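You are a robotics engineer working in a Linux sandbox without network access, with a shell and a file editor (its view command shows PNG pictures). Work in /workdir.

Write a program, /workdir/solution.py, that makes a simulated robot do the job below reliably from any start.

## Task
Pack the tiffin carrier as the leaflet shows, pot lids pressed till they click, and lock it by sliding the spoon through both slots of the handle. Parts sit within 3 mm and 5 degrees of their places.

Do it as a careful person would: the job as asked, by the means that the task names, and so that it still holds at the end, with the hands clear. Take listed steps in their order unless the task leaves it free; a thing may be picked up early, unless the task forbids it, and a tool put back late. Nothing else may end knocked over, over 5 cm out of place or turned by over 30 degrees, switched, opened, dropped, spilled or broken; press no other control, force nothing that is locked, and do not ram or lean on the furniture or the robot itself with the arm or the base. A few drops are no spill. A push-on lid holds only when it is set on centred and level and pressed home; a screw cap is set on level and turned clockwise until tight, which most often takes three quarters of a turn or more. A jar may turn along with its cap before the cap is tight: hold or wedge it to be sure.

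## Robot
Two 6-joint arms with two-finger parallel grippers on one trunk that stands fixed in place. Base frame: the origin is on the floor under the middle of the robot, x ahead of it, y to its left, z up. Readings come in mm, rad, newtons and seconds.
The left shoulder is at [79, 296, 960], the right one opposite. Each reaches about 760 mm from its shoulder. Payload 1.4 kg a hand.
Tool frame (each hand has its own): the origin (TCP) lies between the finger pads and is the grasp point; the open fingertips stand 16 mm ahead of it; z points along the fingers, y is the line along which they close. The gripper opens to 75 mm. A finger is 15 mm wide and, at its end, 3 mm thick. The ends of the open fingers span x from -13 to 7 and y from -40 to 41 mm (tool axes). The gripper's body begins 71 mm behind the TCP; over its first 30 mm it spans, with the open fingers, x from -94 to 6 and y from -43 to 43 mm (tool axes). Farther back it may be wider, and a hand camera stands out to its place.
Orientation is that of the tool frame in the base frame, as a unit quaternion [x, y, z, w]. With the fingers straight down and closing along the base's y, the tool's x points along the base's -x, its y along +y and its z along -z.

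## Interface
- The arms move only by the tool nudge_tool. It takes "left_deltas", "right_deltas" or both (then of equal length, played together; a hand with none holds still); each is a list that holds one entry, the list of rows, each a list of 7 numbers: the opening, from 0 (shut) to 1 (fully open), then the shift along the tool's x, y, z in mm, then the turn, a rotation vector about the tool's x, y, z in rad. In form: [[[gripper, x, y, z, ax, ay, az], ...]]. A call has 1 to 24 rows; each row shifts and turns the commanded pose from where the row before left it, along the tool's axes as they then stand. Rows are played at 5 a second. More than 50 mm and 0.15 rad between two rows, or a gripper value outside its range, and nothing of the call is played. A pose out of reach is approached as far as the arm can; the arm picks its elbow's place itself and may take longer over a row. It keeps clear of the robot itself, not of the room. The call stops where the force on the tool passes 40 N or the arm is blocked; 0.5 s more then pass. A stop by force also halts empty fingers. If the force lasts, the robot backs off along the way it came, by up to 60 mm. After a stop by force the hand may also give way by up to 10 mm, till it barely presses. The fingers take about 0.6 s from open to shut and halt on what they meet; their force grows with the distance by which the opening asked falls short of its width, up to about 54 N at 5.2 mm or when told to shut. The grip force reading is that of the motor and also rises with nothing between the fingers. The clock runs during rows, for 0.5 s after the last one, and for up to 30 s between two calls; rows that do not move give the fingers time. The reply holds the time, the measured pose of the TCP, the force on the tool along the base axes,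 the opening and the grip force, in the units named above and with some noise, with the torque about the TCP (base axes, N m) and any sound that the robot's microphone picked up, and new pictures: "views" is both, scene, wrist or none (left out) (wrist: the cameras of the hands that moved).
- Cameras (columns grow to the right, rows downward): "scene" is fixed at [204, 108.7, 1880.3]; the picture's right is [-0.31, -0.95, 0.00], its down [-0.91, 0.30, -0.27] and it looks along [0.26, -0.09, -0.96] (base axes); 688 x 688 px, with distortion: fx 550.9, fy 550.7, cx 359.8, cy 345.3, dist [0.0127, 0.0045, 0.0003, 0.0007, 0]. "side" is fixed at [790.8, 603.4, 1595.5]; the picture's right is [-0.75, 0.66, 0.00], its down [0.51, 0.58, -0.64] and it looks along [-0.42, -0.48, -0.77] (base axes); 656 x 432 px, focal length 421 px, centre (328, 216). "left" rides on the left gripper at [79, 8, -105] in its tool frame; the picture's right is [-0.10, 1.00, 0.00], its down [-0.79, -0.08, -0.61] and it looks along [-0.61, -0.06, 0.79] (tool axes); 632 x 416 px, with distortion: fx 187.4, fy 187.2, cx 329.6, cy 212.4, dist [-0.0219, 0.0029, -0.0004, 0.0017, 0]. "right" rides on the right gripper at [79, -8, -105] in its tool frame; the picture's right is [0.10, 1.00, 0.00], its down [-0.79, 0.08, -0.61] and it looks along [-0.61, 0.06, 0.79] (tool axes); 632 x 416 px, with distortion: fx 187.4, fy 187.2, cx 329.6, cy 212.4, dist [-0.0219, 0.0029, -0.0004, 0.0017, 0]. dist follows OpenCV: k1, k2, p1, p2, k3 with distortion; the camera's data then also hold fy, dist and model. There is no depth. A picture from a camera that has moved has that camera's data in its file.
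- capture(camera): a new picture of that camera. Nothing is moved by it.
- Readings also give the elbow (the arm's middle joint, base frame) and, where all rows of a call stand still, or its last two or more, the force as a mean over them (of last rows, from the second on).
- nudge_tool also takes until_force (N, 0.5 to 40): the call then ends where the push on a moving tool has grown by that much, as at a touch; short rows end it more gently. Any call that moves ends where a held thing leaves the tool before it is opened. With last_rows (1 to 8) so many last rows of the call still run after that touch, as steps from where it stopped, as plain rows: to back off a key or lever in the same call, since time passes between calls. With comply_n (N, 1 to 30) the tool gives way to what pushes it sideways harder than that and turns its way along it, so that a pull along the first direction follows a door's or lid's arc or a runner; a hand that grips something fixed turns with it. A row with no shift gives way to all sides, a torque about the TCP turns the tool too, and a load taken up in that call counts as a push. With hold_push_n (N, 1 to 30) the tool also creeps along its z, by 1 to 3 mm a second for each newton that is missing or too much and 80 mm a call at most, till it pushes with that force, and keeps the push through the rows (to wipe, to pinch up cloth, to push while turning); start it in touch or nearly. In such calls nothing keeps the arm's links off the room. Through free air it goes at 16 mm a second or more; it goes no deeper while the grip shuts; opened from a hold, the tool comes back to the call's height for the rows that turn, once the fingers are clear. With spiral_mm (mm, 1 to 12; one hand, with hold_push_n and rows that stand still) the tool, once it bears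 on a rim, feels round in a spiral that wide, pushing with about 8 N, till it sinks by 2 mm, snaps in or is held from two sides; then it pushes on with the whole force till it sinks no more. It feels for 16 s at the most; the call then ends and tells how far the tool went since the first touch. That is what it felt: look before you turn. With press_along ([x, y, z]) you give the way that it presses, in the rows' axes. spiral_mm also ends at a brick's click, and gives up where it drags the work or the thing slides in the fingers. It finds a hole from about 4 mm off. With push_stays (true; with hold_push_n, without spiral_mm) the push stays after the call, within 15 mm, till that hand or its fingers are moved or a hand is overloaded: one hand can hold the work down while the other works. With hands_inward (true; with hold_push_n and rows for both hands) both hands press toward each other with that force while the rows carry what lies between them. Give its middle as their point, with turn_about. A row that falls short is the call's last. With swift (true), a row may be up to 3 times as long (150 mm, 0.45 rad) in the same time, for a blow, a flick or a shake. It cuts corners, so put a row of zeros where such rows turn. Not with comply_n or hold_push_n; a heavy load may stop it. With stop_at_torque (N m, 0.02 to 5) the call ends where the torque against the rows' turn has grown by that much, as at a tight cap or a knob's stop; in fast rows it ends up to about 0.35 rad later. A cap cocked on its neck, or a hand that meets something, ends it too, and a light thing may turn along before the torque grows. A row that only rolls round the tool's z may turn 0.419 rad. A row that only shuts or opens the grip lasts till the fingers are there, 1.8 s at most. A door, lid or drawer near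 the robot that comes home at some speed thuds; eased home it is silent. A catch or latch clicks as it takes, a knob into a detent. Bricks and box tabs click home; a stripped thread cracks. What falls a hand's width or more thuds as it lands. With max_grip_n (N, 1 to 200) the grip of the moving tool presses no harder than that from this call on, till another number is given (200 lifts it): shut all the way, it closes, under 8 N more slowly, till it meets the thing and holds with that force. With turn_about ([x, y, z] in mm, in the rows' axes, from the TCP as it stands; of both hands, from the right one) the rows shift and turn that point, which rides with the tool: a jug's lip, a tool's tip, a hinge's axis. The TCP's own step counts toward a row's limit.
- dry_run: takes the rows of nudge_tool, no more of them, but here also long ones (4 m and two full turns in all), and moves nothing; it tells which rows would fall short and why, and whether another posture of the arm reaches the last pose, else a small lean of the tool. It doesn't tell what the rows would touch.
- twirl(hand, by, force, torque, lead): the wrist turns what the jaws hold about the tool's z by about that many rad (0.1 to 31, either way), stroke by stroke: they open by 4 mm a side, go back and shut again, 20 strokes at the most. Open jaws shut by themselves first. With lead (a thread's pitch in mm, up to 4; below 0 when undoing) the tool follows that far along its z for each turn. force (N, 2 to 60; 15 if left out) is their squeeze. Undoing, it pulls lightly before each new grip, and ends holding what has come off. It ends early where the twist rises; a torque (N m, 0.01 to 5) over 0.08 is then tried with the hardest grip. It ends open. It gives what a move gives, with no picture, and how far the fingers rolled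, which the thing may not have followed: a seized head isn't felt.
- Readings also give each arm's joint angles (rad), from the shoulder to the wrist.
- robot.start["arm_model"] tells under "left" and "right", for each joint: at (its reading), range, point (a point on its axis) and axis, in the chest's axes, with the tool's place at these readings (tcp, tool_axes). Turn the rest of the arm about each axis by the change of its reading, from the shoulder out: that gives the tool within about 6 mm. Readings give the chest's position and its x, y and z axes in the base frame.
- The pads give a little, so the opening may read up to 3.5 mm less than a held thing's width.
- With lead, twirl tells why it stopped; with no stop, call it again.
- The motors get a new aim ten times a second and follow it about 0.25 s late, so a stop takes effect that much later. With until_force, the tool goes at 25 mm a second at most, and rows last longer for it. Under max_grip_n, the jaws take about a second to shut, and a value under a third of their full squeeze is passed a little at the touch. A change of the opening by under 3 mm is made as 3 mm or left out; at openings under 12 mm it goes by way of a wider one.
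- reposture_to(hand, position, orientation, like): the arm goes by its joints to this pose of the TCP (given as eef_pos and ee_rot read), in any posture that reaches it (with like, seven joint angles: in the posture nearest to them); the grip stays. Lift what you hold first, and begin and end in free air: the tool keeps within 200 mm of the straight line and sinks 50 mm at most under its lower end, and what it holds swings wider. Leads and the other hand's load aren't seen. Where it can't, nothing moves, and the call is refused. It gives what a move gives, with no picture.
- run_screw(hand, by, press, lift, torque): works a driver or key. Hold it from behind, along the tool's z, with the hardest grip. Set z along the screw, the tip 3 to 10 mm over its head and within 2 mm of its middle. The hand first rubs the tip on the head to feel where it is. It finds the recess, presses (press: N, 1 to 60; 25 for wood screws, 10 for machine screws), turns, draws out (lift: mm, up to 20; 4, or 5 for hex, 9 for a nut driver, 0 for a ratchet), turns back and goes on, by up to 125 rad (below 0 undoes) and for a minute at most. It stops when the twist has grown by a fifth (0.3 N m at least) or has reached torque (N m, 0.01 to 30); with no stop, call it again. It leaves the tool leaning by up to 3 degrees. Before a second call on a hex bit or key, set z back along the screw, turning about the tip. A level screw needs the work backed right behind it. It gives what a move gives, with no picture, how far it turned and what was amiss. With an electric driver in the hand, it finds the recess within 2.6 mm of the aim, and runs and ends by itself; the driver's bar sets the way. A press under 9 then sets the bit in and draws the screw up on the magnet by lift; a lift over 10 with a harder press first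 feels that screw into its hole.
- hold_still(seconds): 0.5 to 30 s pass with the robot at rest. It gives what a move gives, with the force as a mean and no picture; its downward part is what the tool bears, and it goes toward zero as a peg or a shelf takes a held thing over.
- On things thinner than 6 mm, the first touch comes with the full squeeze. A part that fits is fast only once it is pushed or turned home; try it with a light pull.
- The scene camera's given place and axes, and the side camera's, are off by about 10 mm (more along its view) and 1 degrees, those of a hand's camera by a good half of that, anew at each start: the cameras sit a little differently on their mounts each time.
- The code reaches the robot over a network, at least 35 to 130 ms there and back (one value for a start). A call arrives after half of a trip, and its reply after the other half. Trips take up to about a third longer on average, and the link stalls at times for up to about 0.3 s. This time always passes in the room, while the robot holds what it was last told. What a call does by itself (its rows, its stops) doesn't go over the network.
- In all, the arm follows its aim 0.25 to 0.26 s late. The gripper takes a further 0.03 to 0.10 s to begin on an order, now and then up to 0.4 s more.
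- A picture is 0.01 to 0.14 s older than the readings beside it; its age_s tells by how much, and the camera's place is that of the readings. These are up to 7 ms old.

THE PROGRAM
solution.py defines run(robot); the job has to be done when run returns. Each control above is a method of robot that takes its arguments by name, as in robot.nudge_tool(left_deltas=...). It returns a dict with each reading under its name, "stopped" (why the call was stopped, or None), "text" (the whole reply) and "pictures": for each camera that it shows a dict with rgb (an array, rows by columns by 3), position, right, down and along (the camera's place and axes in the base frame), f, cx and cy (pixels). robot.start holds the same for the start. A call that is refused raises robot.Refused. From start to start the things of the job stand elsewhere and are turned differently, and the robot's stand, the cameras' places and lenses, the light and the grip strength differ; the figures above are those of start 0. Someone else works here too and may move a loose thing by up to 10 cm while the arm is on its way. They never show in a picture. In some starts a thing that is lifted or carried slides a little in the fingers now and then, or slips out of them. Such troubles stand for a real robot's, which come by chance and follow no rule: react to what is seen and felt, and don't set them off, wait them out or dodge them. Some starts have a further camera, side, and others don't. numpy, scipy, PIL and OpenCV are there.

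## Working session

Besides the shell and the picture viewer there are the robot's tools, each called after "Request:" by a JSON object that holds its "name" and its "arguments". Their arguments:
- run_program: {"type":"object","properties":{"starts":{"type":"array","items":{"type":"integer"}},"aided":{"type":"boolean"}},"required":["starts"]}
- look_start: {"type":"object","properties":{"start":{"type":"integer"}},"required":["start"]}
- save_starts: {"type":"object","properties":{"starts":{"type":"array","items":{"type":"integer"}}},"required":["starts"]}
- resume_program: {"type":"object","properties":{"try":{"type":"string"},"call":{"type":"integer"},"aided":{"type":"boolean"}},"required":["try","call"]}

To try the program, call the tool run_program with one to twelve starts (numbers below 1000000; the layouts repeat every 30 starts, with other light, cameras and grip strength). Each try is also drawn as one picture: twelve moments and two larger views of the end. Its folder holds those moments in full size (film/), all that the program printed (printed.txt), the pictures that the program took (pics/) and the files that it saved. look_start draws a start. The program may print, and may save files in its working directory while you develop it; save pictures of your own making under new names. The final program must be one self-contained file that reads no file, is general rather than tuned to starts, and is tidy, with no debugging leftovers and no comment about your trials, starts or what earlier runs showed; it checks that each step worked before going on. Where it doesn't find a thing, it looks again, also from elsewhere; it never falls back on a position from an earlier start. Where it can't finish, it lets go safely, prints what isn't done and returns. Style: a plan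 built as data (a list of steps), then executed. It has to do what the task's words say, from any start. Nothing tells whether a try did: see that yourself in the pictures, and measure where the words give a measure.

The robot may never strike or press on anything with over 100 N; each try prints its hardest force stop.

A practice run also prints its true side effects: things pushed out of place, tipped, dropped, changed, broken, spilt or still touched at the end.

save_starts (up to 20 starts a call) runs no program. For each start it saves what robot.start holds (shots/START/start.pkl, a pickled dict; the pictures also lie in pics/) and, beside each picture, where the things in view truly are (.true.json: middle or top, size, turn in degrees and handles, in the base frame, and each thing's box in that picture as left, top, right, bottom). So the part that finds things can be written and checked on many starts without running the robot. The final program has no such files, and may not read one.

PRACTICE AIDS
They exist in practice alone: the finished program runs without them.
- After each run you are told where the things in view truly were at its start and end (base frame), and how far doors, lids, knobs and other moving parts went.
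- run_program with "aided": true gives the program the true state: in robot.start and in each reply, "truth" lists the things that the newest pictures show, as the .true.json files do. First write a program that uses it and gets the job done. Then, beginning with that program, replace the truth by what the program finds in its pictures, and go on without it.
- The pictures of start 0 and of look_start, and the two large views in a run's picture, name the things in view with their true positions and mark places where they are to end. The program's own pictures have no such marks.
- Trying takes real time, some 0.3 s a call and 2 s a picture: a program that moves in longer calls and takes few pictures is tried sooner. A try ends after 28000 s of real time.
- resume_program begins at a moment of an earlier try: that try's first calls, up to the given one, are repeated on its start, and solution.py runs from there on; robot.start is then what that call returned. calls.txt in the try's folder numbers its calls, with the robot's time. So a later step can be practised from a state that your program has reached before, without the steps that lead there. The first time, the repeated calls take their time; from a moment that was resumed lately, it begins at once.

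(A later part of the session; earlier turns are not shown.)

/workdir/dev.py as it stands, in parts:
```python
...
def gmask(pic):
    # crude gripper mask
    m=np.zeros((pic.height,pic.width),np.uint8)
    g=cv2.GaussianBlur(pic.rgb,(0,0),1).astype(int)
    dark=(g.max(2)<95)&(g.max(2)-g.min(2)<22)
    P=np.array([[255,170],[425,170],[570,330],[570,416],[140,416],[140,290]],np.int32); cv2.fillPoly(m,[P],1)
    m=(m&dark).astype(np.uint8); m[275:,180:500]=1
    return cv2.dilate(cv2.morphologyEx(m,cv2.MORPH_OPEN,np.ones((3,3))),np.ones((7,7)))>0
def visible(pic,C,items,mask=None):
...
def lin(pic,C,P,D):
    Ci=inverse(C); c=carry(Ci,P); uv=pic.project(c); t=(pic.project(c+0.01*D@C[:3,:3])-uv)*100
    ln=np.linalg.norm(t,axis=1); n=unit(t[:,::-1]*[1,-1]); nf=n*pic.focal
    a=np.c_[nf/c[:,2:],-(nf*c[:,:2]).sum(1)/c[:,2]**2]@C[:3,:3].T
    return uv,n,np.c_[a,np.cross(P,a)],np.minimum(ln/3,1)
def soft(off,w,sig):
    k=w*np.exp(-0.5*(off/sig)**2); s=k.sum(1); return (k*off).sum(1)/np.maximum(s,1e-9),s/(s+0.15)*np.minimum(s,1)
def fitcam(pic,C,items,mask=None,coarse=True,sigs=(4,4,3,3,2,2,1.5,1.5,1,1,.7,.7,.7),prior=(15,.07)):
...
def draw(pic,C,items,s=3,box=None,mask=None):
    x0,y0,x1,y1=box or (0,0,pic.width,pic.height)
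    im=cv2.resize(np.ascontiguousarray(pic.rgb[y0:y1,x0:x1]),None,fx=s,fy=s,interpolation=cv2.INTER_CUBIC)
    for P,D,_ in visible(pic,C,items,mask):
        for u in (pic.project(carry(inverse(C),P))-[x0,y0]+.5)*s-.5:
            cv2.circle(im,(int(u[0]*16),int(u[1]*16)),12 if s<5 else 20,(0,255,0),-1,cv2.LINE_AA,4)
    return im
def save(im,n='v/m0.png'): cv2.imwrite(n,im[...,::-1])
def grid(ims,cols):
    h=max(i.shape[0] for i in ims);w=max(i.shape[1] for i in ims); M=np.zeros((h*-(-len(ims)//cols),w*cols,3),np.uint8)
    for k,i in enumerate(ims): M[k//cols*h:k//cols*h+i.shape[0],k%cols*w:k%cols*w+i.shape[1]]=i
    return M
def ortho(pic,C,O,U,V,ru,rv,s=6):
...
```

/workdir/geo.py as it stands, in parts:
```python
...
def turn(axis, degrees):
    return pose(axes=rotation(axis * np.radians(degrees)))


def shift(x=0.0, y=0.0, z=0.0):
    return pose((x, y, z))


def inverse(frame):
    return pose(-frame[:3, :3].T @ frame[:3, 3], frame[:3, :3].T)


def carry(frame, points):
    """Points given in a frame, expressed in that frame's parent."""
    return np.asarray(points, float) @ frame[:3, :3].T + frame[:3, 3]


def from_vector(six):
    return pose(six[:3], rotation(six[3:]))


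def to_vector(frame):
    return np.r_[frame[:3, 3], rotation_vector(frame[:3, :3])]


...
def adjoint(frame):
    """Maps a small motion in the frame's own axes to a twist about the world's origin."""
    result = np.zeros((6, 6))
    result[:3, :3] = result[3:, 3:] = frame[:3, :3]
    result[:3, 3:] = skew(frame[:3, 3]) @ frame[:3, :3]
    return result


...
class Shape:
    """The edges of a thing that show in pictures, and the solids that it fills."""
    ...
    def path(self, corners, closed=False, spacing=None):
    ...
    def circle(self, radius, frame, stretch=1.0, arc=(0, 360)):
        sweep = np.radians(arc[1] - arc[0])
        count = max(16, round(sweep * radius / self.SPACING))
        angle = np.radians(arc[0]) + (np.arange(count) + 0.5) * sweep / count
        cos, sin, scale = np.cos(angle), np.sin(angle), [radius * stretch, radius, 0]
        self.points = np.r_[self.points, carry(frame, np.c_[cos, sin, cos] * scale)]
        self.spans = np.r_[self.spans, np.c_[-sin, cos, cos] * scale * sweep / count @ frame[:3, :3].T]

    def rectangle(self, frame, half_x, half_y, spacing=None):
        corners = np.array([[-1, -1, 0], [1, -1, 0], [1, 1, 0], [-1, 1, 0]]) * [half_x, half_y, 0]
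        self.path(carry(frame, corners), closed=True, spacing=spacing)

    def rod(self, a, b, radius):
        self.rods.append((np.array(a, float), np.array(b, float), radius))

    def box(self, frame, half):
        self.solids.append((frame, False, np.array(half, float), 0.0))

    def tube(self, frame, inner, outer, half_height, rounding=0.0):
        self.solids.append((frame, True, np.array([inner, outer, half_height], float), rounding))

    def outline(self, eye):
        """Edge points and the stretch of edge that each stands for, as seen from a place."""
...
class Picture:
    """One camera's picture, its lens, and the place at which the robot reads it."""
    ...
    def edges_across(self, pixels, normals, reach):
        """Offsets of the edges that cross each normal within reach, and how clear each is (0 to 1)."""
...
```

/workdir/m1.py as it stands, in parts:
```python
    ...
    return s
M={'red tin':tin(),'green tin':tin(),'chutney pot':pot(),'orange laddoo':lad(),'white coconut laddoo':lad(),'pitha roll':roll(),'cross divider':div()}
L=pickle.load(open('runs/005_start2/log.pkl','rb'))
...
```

View /workdir/v/m0.png

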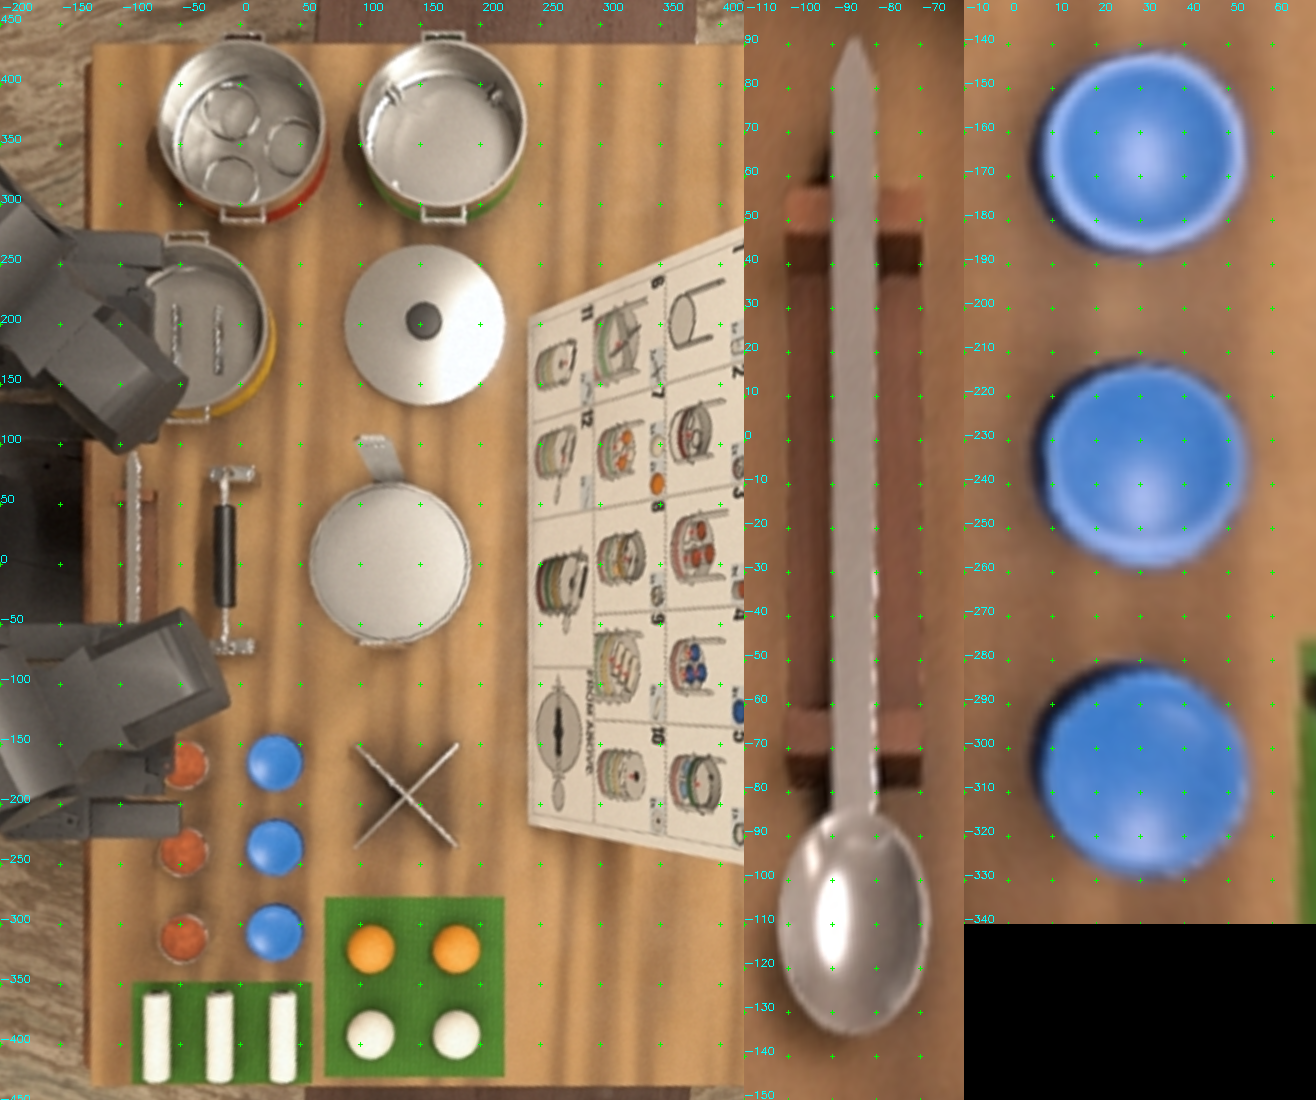

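```bash
cd /workdir; python3 - <<'E'
from dev import *
L=pickle.load(open('runs/005_start2/log.pkl','rb')); L7=pickle.load(open('runs/007_start2/log.pkl','rb'))
def z(L,i,c,x,y,w=100,h=80,s=4.7): return cv2.resize(L[i][2]['pictures'][c]['rgb'][y:y+h,x:x+w],None,fx=s,fy=s,interpolation=cv2.INTER_CUBIC)
save(grid([z(L,11,'right',295,135),z(L,10,'right',290,125),z(L,15,'right',525,180),z(L,15,'right',400,170),
z(L7,4,'right',525,180),z(L,11,'right',135,335),z(L,21,'left',140,80),z(L,21,'left',360,110),
z(L,24,'left',385,105),z(L,24,'left',490,65),z(L,6,'right',400,0),z(L,25,'left',540,85,90)],4))
E
```

```text
(no output)
```

View /workdir/v/m0.png

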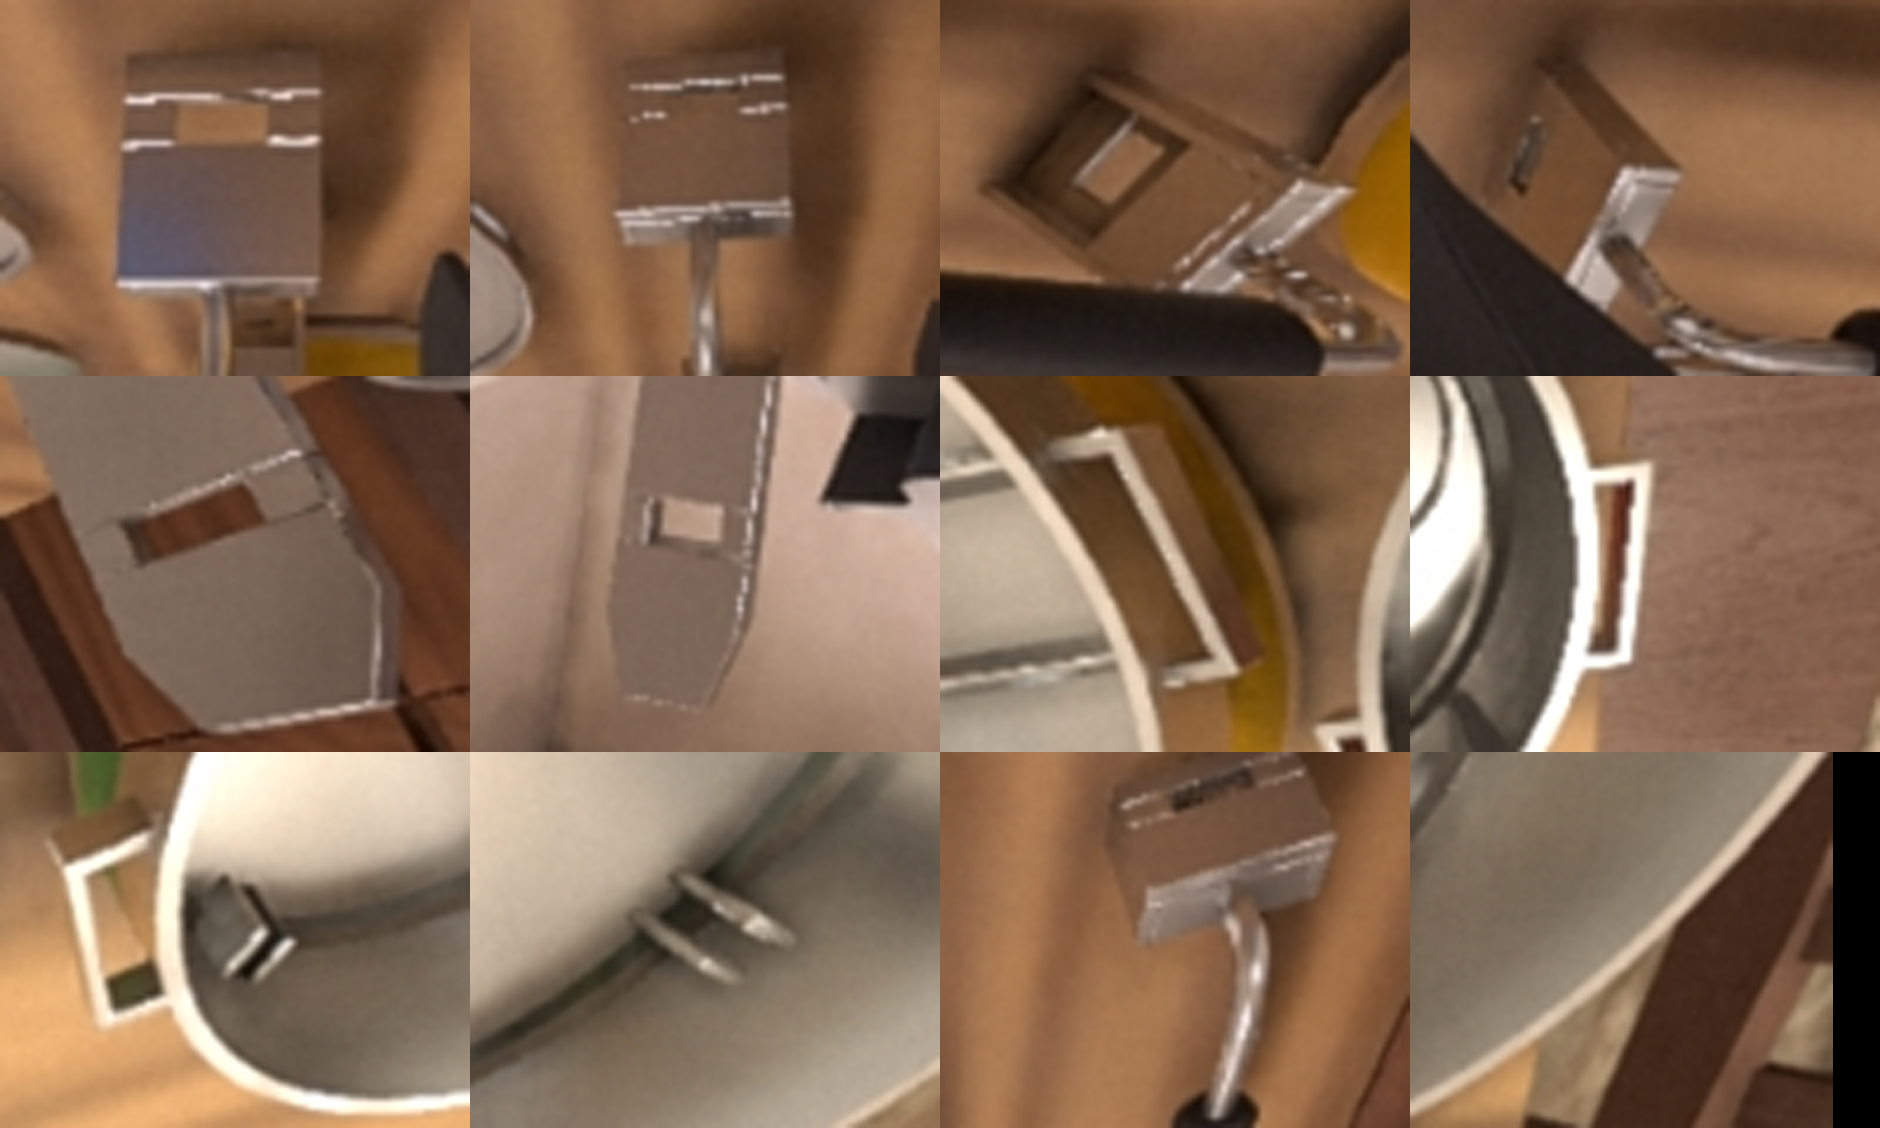

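```bash
cd /workdir; cat > m3.py <<'E'
from dev import *
import json,os
P0=dict(tinR=66,tinr=63,tinH=56,band0=10,band1=28,bandR=66.3,lugx=18,lugy=76,lugw=2,lugtop=52,lugbot=44,
 potR=20,potr=18.5,potH=35,chut=30,capR=23,capH=9,lidR=66,lidH=6,knobR=12,knobH=25,
 frR=67,frH=8,frr=63.5,sy=69,sw=12,st=1.5,sH=205,sHt=193,swt=7,slot0=178,slot1=184,slotw=7,
 frx=125,fry=0,yx=-35,yy=190,capx=30,hx=17.5,hy0=64,hy1=75,hH=38,gz=71,gR=8,gL=40,
 tx=-125,ty0=-435,ty1=435,lfx=240,lfy=-6,lfw=210,lfh=297,lft=25,lfz=0,divL=60,divT=1.2,divH=36,rollR=10.2,ladR=19,
 m0=71,m1=220,m2=-427,m3=-278,n0=-90,n1=60,n2=-432,n3=-348,mz=0.5,spz=18,spw=5,bowlz=19,bowla=25,bowlb=17,bowly=-88)
if os.path.exists('params.json'): P0.update(json.load(open('params.json')))
class A:
    def __init__(s,d): s.__dict__.update(d)
def build(d):
    p=A(d); M={}
    s=M['tin']=Shape(); s.circle(p.tinR,shift(z=p.tinH)); s.circle(p.tinr,shift(z=p.tinH)); s.tube(shift(z=29.5),63,66,26.5); s.tube(shift(z=2),0,62,2)
    s.circle(p.bandR,shift(z=p.band0)); s.circle(p.bandR,shift(z=p.band1))
    for k in(1,-1):
        s.path(np.array([[-p.lugx,64.5,p.lugtop],[-p.lugx,p.lugy,p.lugtop],[p.lugx,p.lugy,p.lugtop],[p.lugx,64.5,p.lugtop]])*[1,k,1],spacing=2.1)
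        s.path(np.array([[-p.lugx+p.lugw,65,p.lugtop],[-p.lugx+p.lugw,p.lugy-p.lugw,p.lugtop],[p.lugx-p.lugw,p.lugy-p.lugw,p.lugtop],[p.lugx-p.lugw,65,p.lugtop]])*[1,k,1],spacing=2.1)
        s.path(np.array([[-p.lugx,64.5,p.lugbot],[-p.lugx,p.lugy,p.lugbot],[p.lugx,p.lugy,p.lugbot],[p.lugx,64.5,p.lugbot]])*[1,k,1],spacing=2.1)
        s.box(shift(0,k*(p.lugy-1),(p.lugtop+p.lugbot)/2),[p.lugx,1,(p.lugtop-p.lugbot)/2])
        for j in(1,-1): s.box(shift(j*(p.lugx-1),k*70,(p.lugtop+p.lugbot)/2),[1,6,(p.lugtop-p.lugbot)/2])
    s=M['pot']=Shape(); s.circle(p.potR,shift(z=p.potH)); s.circle(p.potr,shift(z=p.potH)); s.tube(shift(z=17.5),18.5,20,17.5); s.tube(shift(z=14),0,20,14); s.circle(p.potr,shift(z=p.chut))
    s=M['cap']=Shape(); s.circle(p.capR,shift(z=p.capH)); s.circle(p.capR,shift(z=0.3)); s.tube(shift(z=p.capH/2),0,p.capR,p.capH/2)
    s=M['lad']=Shape(); s.balls.append((np.array([0,0,17.7]),np.array([p.ladR,p.ladR,17.7]))); s.tube(shift(z=17.7),0,0,0,18)
    s=M['roll']=Shape(); s.rod([0,-28,10],[0,28,10],p.rollR); s.box(shift(z=10),[7,33,7])
    s=M['lid']=Shape(); s.circle(p.lidR,shift(z=p.lidH)); s.circle(p.knobR,shift(z=p.knobH)); s.tube(shift(z=3),0,66,3); s.tube(shift(z=20),0,12,5)
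    s=M['div']=Shape()
    for a in(45,-45): s.rectangle(shift(z=p.divH)@turn(Z,a),p.divL,p.divT); s.box(shift(z=18)@turn(Z,a),[60,1.2,18])
    s=M['frame']=Shape(); s.circle(p.frR,shift(z=p.frH)); s.circle(p.frr,shift(z=p.frH)); s.tube(shift(z=2),0,p.frR,2)
    for k in(1,-1):
        for y in(p.sy-p.st,p.sy+p.st):
            s.path(np.array([[-p.sw,y,10],[-p.sw,y,p.sHt],[-p.swt,y,p.sH],[p.swt,y,p.sH],[p.sw,y,p.sHt],[p.sw,y,10]])*[1,k,1])
            s.rectangle(shift(0,k*y,(p.slot0+p.slot1)/2)@turn(X,90),p.slotw,(p.slot1-p.slot0)/2)
        s.box(shift(0,k*p.sy,p.sHt/2),[p.sw,p.st,p.sHt/2]); s.box(shift(0,k*p.sy,p.sH/2),[p.swt,p.st,p.sH/2])
    s=M['handle']=Shape(); s.rod([0,-p.gL,p.gz],[0,p.gL,p.gz],p.gR); s.tube(shift(z=p.gz)@turn(X,90),0,p.gR,p.gL)
    for k in(1,-1):
        s.circle(p.gR,shift(0,k*p.gL,p.gz)@turn(X,90))
        F=shift(0,k*(p.hy0+p.hy1)/2,0); h=(p.hy1-p.hy0)/2
        s.rectangle(F@shift(z=p.hH),p.hx,h); s.box(F@shift(z=p.hH/2),[p.hx,h,p.hH/2])
        for a in(1,-1):
            for b in(1,-1): s.path(carry(F,[[a*p.hx,b*h,1],[a*p.hx,b*h,p.hH]]))
    s=M['spoon']=Shape(); s.path([[p.spw,-60,p.spz],[p.spw,103,p.spz],[0,113,p.spz],[-p.spw,103,p.spz],[-p.spw,-60,p.spz]]); s.circle(p.bowla,shift(0,p.bowly,p.bowlz)@turn(Z,0),stretch=p.bowlb/p.bowla)
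    s=M['table']=Shape(); s.path([[380,p.ty0,0],[p.tx,p.ty0,0],[p.tx,p.ty1,0],[380,p.ty1,0]],spacing=8)
    s.path([[p.m0,p.m2,p.mz],[p.m1,p.m2,p.mz],[p.m1,p.m3,p.mz],[p.m0,p.m3,p.mz]],True,5); s.path([[p.n0,p.n2,p.mz],[p.n1,p.n2,p.mz],[p.n1,p.n3,p.mz],[p.n0,p.n3,p.mz]],True,5)
    s=M['leaf']=Shape(); F=shift(p.lfx,p.lfy,p.lfz)@turn(Y,p.lft-90)@shift(x=p.lfh/2); s.rectangle(F,p.lfh/2,p.lfw,6); s.box(F@shift(z=-1),[p.lfh/2,p.lfw,1])
    return M
NM={'red tin':'tin','green tin':'tin','chutney pot':'pot','orange laddoo':'lad','white coconut laddoo':'lad','pitha roll':'roll','cross divider':'div','carrier lid':'lid','carrier handle':'handle','locking spoon':'spoon'}
def scene(d,truth):
    M=build(d); H=[t for t in truth if t['name']=='carrier handle'][0]['centre']; O=shift(H[0],H[1],759)
    it=[(M[NM[t['name']]],shift(*t['centre'][:2],759)) for t in truth if t['tilt']==0]
    it+=[(M['frame'],O@shift(d['frx'],d['fry'])),(M['tin'],O@shift(d['yx'],d['yy'])),(M['table'],O),(M['leaf'],O)]+[(M['cap'],O@shift(d['capx'],y)) for y in(-165,-235,-305)]
    return it
L=pickle.load(open('runs/005_start2/log.pkl','rb')); TR=L[0][2]['truth']
VI=[(i,c) for i in list(range(0,27))+[33] for c in L[i][2]['pictures'] if c!='side']
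PICS={k:Picture(L[k[0]][2]['pictures'][k[1]]) for k in VI}
MASK={k:(gmask(PICS[k]) if k[1]!='scene' else None) for k in VI}
CAM=pickle.load(open('cams.pkl','rb')) if os.path.exists('cams.pkl') else {}
def bundle(free,sigs):
    for sg in sigs:
        it=scene(P0,TR); alt=[]
        for k in free: d=dict(P0); d[k]+=1e-3; alt.append(scene(d,TR))
        N=len(free); Hs=np.eye(N)*0.05; gs=np.zeros(N); back=[]
        for key in VI:
            pic,C=PICS[key],CAM[key]; V=visible(pic,C,it,MASK[key]); P=np.concatenate([v[0] for v in V]); D=np.concatenate([v[1] for v in V])
            uv,n,J,w=lin(pic,C,P,D); Js=np.zeros((len(P),N)); cache={}
            for j,a in enumerate(alt):
                Q=[]
                for (sh,T),(sh0,T0),v in zip(a,it,V):
                    q=sh.outline(carry(inverse(T),C[:3,3]))[0] if len(v[0]) else None
                    Q.append(carry(T,q[v[2]]) if q is not None and len(q)==len(v[2]) else v[0])
                dq=(np.concatenate(Q)-P)*1e3; dq[np.abs(dq).max(1)>30]=0; Js[:,j]=(dq*J[:,:3]).sum(1)
            Jc=-J@adjoint(C); off,st=pic.edges_across(uv,n,int(2.5*sg+1)); r,k=soft(off,st,sg); k=k*w
            Hc=Jc.T@(Jc*k[:,None])+np.diag([.01]*3+[200]*3); B=Jc.T@(Js*k[:,None]); gc=Jc.T@(k*r); Hi=np.linalg.inv(Hc)
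            Hs+=Js.T@(Js*k[:,None])-B.T@Hi@B; gs+=Js.T@(k*r)-B.T@Hi@gc; back.append((key,Hi,B,gc))
        ds=np.linalg.solve(Hs,gs)*1.4
        for key,Hi,B,gc in back: CAM[key]=CAM[key]@from_vector(Hi@(gc*1.4-B@ds))
        for k,v in zip(free,ds): P0[k]+=float(v)
    print(' '.join(f'{k}={P0[k]:.2f}' for k in free))
def store(): json.dump(P0,open('params.json','w')); pickle.dump(CAM,open('cams.pkl','wb'))
def refit(coarse):
    it=scene(P0,TR)
    for k in VI:
        C,q,e=fitcam(PICS[k],PICS[k].read_pose,it,MASK[k])
        if k in CAM:
            C2,q2,e2=fitcam(PICS[k],CAM[k],it,MASK[k],False,(2,1.5,1,1,.7,.7))
            if q2>q: C,q,e=C2,q2,e2
        CAM[k]=C; d=to_vector(inverse(PICS[k].read_pose)@C)
        print(k,d[:3].round(1),np.degrees(d[3:]).round(1),round(q,2),round(e,2))
E
time python3 - <<'E'
from m3 import *
refit(1)
bundle(['frx','fry','yx','yy','capx','tx','ty0','ty1','lfx','lfy','lfw','lfh','lft','m0','m1','m2','m3','n0','n1','n2','n3','band0','band1','sH','sHt'],[4,4,4,3,3,3,2,2,2,1.5,1.5])
store()
it=scene(P0,TR)
save(grid([draw(PICS[k],CAM[k],it,1.5,mask=MASK[k]) for k in [(3,'right'),(7,'right'),(13,'right'),(24,'left')]],2))
E
```

```text
(0, 'scene') [-11.3  -5.4 -12.6] [-1.1 -0.4 -0. ] 0.37 0.35
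(0, 'right') [-2.2 15.1  6.9] [ 2.7 -2.6 -0.5] 0.42 0.36
(0, 'left') [16.6 15.1  7.3] [1.8 1.1 3.1] 0.37 0.4
(1, 'left') [12.8 14.   5.3] [ 2.3 -0.5  1.8] 0.29 0.45
(2, 'right') [-2.1 12.1  8. ] [ 3.6 -1.8  0. ] 0.42 0.39
(3, 'right') [-3.9  9.6  8.2] [ 3.5 -1.7 -0.4] 0.36 0.43
(4, 'right') [-1.7  8.6  6.6] [ 3.5 -1.9 -0.2] 0.31 0.46
(5, 'right') [-3.9  6.3 10.6] [ 2.7 -2.3 -1.3] 0.37 0.38
(6, 'right') [-3.2  6.3  6.7] [ 3.2 -1.   2.4] 0.32 0.4
(7, 'right') [-0.7  7.   8.2] [ 2.8 -1.2  2.7] 0.27 0.41
(8, 'right') [-2.5  6.  10.4] [ 3.  -1.3  3.3] 0.25 0.44
(9, 'right') [-4.   8.1  6.6] [ 3.5 -0.8  1.9] 0.34 0.4
(10, 'right') [-3.3  7.3  4.4] [ 3.1 -0.8  1.9] 0.32 0.4
(11, 'right') [-3.4  6.7  4.9] [ 2.8 -1.1  2.1] 0.26 0.47
(12, 'right') [-3.6  8.5  5. ] [ 3.4 -1.4  0.8] 0.38 0.34
(13, 'right') [-4.7 11.4  6. ] [ 2.8 -1.9 -0. ] 0.33 0.44
(14, 'right') [-3.4 12.9  7.8] [ 2.3 -2.8 -0.6] 0.35 0.4
(15, 'right') [-2.  13.   6.3] [ 2.7 -2.3 -0.2] 0.37 0.39
(16, 'right') [-1.4  8.8  7.9] [ 3.1 -1.7  0.1] 0.31 0.42
(17, 'right') [ 0.9 13.2  7.4] [ 2.8 -1.1  0.8] 0.34 0.45
(18, 'right') [ 1.8 11.4  6.8] [ 3.  -1.4  0.4] 0.41 0.34
(19, 'right') [-0.5 10.6  5.9] [ 2.6 -1.6 -0.1] 0.29 0.38
(20, 'right') [-1.7 13.5  6.6] [ 2.9 -2.3 -0.2] 0.39 0.39
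(21, 'left') [12.6  9.3  4.9] [ 1.  -0.5  2.1] 0.24 0.46
(22, 'left') [12.2  7.5  9.4] [ 2.3 -0.5  1.6] 0.26 0.44
(23, 'left') [ 9.9 11.6  7.9] [ 3.5 -1.   1.9] 0.33 0.43
(24, 'left') [16.4 10.9  9.6] [ 4.2 -1.3  1.3] 0.24 0.46
(25, 'left') [17.2 11.1  5.5] [ 2.4 -0.1  2.3] 0.31 0.43
(26, 'left') [18.2 10.9  6. ] [2.3 0.1 2.4] 0.33 0.43
(33, 'left') [14.3 10.9  8. ] [ 2.1 -1.   1.7] 0.29 0.45
frx=124.17 fry=-1.61 yx=-34.93 yy=184.86 capx=30.37 tx=-124.35 ty0=-433.95 ty1=434.04 lfx=242.51 lfy=-6.42 lfw=210.41 lfh=301.50 lft=28.25 m0=70.15 m1=219.52 m2=-426.84 m3=-277.28 n0=-90.16 n1=59.80 n2=-433.10 n3=-347.69 band0=11.51 band1=34.06 sH=209.86 sHt=203.97
real	0m28.291s
user	0m48.472s
sys	0m0.570s
```

View /workdir/v/m0.png

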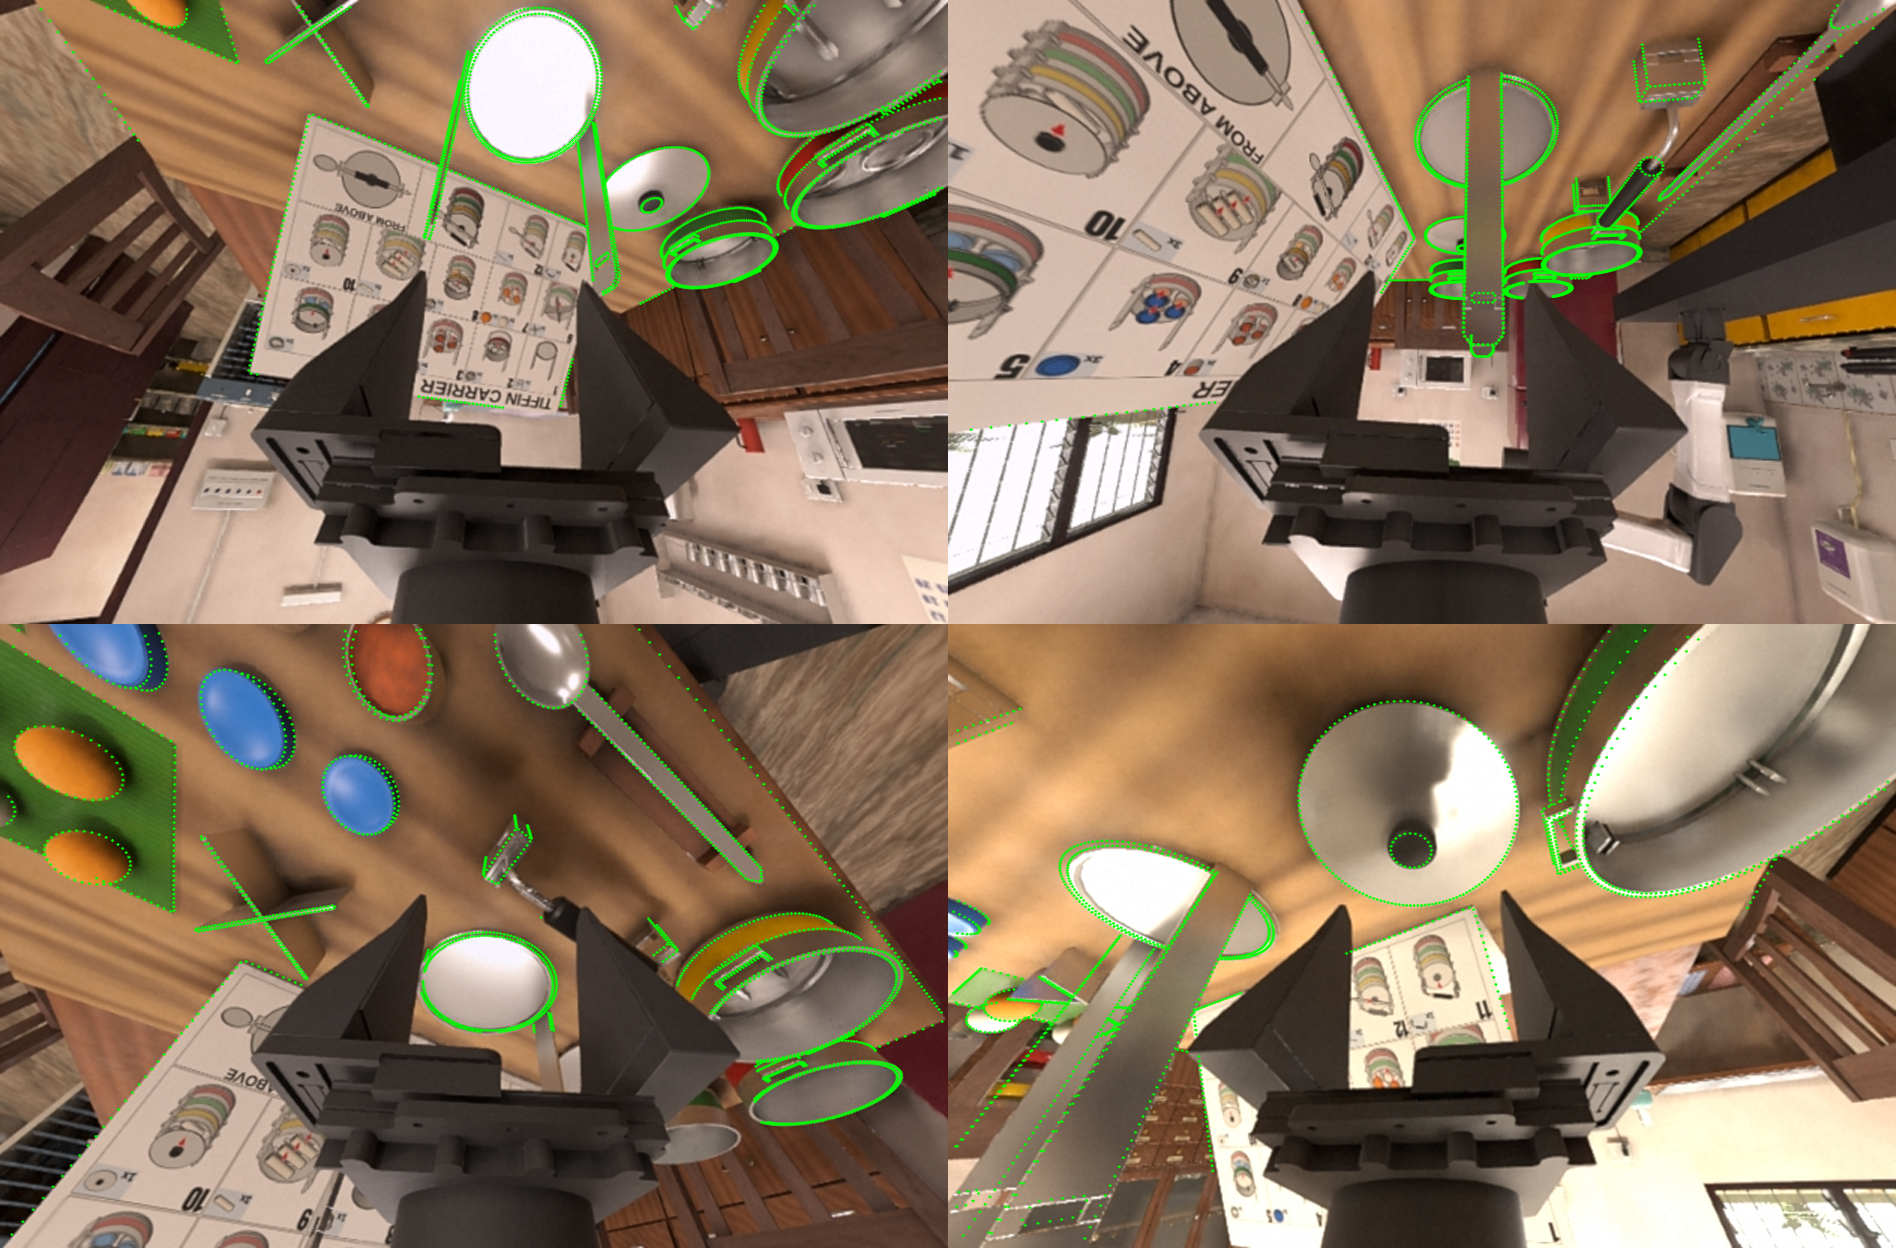

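```bash
cd /workdir; sed -i "s/O@shift(d\['frx'\],d\['fry'\])/O@shift(d['frx'],d['fry'])@turn(Z,d['fra'])/; s/frx=125,fry=0,/frx=125,fry=0,fra=0,ldx=0,ldy=0,/" m3.py
export OMP_NUM_THREADS=1 OPENBLAS_NUM_THREADS=1
time python3 - <<'E'
from m3 import *
P0.update(slot0=184,slot1=190,sHt=199,lfh=304)
bundle(['frx','fry','fra','sy','sw','frR','frH','frr','yx','yy','capx','capR','capH','lfx','lfy','lfw','lfh','lft','lfz','band0','band1','lidH','knobR','knobH','sH','lugx','lugtop','lugbot','hy0','hy1','hH','gz','gR','gL','divL'],[3,3,3,2,2,2,1.5,1.5,1,1,1,1])
refit(1)
bundle([k for k in P0 if k not in('tinR','tinH','potR','potH','lidR','ldx','ldy','mz')],[1.5,1,1,1,.7,.7,.7])
store()
F=shift(360+P0['frx'],-50+P0['fry'],759)@turn(Z,P0['fra'])
ims=[]
for k,y in[((6,'right'),-P0['sy']-1.5),((7,'right'),-P0['sy']-1.5),((11,'right'),-P0['sy']-1.5),((4,'right'),P0['sy']-1.5),((24,'left'),P0['sy']+1.5)]:
    ims.append(ortho(PICS[k],CAM[k],carry(F,[0,y,0]),F[:3,0],Z,(-25,25),(165,220),7))
for k in[(10,'right'),(11,'right'),(9,'right')]:
    ims.append(ortho(PICS[k],CAM[k],[360,-125,759],X,Z,(-25,25),(-5,50),7))
ims.append(ortho(PICS[15,'right'],CAM[15,'right'],[360,-50+64,759],X,Z,(-25,25),(-5,50),7))
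ims.append(ortho(PICS[21,'left'],CAM[21,'left'],[370,295,759+P0['lugtop']],X,Y,(-25,25),(40,95),7))
save(grid(ims,5))
E
```

```text
frx=124.33 fry=-1.36 fra=0.97 sy=67.43 sw=12.89 frR=64.44 frH=6.13 frr=64.42 yx=-34.91 yy=185.10 capx=29.96 capR=22.65 capH=11.61 lfx=239.32 lfy=-5.75 lfw=210.53 lfh=301.30 lft=30.13 lfz=5.04 band0=13.12 band1=34.17 lidH=8.35 knobR=14.15 knobH=24.33 sH=210.24 lugx=17.36 lugtop=49.90 lugbot=49.88 hy0=69.55 hy1=74.44 hH=42.30 gz=70.41 gR=8.50 gL=37.82 divL=58.51
(0, 'scene') [-11.6  -6.8 -11.3] [-1.1 -0.4 -0. ] 0.41 0.32
(0, 'right') [-2.3 11.6  7. ] [ 2.3 -2.6 -0.5] 0.48 0.31
(0, 'left') [15.  13.4  7.2] [1.5 1.2 3.1] 0.42 0.36
(1, 'left') [12.5 16.7  4. ] [ 2.7 -0.4  1.7] 0.37 0.38
(2, 'right') [-1.7 10.2  7.3] [ 3.3 -1.8  0. ] 0.49 0.31
(3, 'right') [-3.2  7.9  7.3] [ 3.1 -1.8 -0.4] 0.45 0.35
(4, 'right') [-2.   7.6  6.7] [ 3.2 -1.8 -0.2] 0.44 0.34
(5, 'right') [-5.3  8.4 11. ] [ 2.9 -2.2 -1.1] 0.43 0.34
(6, 'right') [-2.2  8.4  5.8] [ 3.2 -1.   2. ] 0.41 0.33
(7, 'right') [-2.4  7.5  5.2] [ 2.7 -1.2  2.6] 0.38 0.35
(8, 'right') [-2.8  6.5  5.2] [ 2.7 -1.2  2.6] 0.34 0.36
(9, 'right') [-3.   7.6  5.7] [ 3.2 -1.1  1.8] 0.44 0.32
(10, 'right') [-3.4  7.3  4.3] [ 3.  -0.8  2. ] 0.41 0.32
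(11, 'right') [-3.5  6.7  5. ] [ 2.9 -1.2  2.2] 0.33 0.38
(12, 'right') [-4.9  8.3  4.3] [ 3.2 -1.2  1.1] 0.46 0.31
(13, 'right') [-5.  11.8  6.4] [ 3.  -1.9  0. ] 0.45 0.33
(14, 'right') [-3.8 11.8  8.3] [ 2.1 -2.8 -0.6] 0.46 0.33
(15, 'right') [-2.  12.2  7.1] [ 2.5 -2.4 -0.3] 0.45 0.35
(16, 'right') [-1.4  8.9  7.9] [ 3.1 -1.7  0.2] 0.37 0.4
(17, 'right') [ 0.2 13.6  7.3] [ 3.  -1.   0.8] 0.39 0.39
(18, 'right') [ 1.4 12.   7.2] [ 3.2 -1.2  0.5] 0.49 0.33
(19, 'right') [-0.5 11.3  6. ] [ 3.  -1.5 -0.2] 0.31 0.38
(20, 'right') [-2.1 12.2  6.7] [ 2.7 -2.2 -0.1] 0.48 0.32
(21, 'left') [12.7 13.8  5. ] [ 2.4 -0.4  1.6] 0.41 0.39
(22, 'left') [11.3 10.6  7.1] [ 2.9 -0.6  1.6] 0.39 0.38
(23, 'left') [ 8.9 10.8  7.4] [ 3.2 -0.5  1.7] 0.43 0.38
(24, 'left') [14.4  9.4  7.3] [ 3.2 -0.9  1.6] 0.36 0.35
(25, 'left') [16.7 11.9  5.4] [ 2.6 -0.1  2.2] 0.42 0.39
(26, 'left') [17.6 13.   5.5] [2.5 0.1 2.2] 0.41 0.4
(33, 'left') [11.6 16.3  4.1] [ 2.6 -0.7  1.8] 0.36 0.37
tinr=62.67 band0=12.10 band1=33.49 bandR=65.74 lugx=17.53 lugy=75.85 lugw=2.99 lugtop=49.82 lugbot=49.82 potr=18.16 chut=29.42 capR=22.75 capH=11.42 lidH=8.13 knobR=14.18 knobH=23.67 frR=64.38 frH=6.31 frr=64.37 sy=67.65 sw=12.92 st=1.12 sH=209.78 sHt=199.47 swt=8.62 slot0=183.86 slot1=186.63 slotw=6.83 frx=124.19 fry=-1.32 fra=0.74 yx=-34.80 yy=185.41 capx=29.97 hx=17.49 hy0=71.00 hy1=74.91 hH=42.72 gz=70.24 gR=8.51 gL=37.86 tx=-124.25 ty0=-434.40 ty1=433.84 lfx=239.15 lfy=-5.69 lfw=210.53 lfh=301.18 lft=30.19 lfz=4.86 divL=59.99 divT=1.43 divH=35.72 rollR=10.61 ladR=19.05 m0=70.07 m1=219.43 m2=-426.76 m3=-277.15 n0=-90.19 n1=59.90 n2=-432.79 n3=-347.62 spz=18.21 spw=5.17 bowlz=19.88 bowla=25.65 bowlb=17.17 bowly=-87.78
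real	0m53.187s
user	0m53.097s
sys	0m0.923s
```

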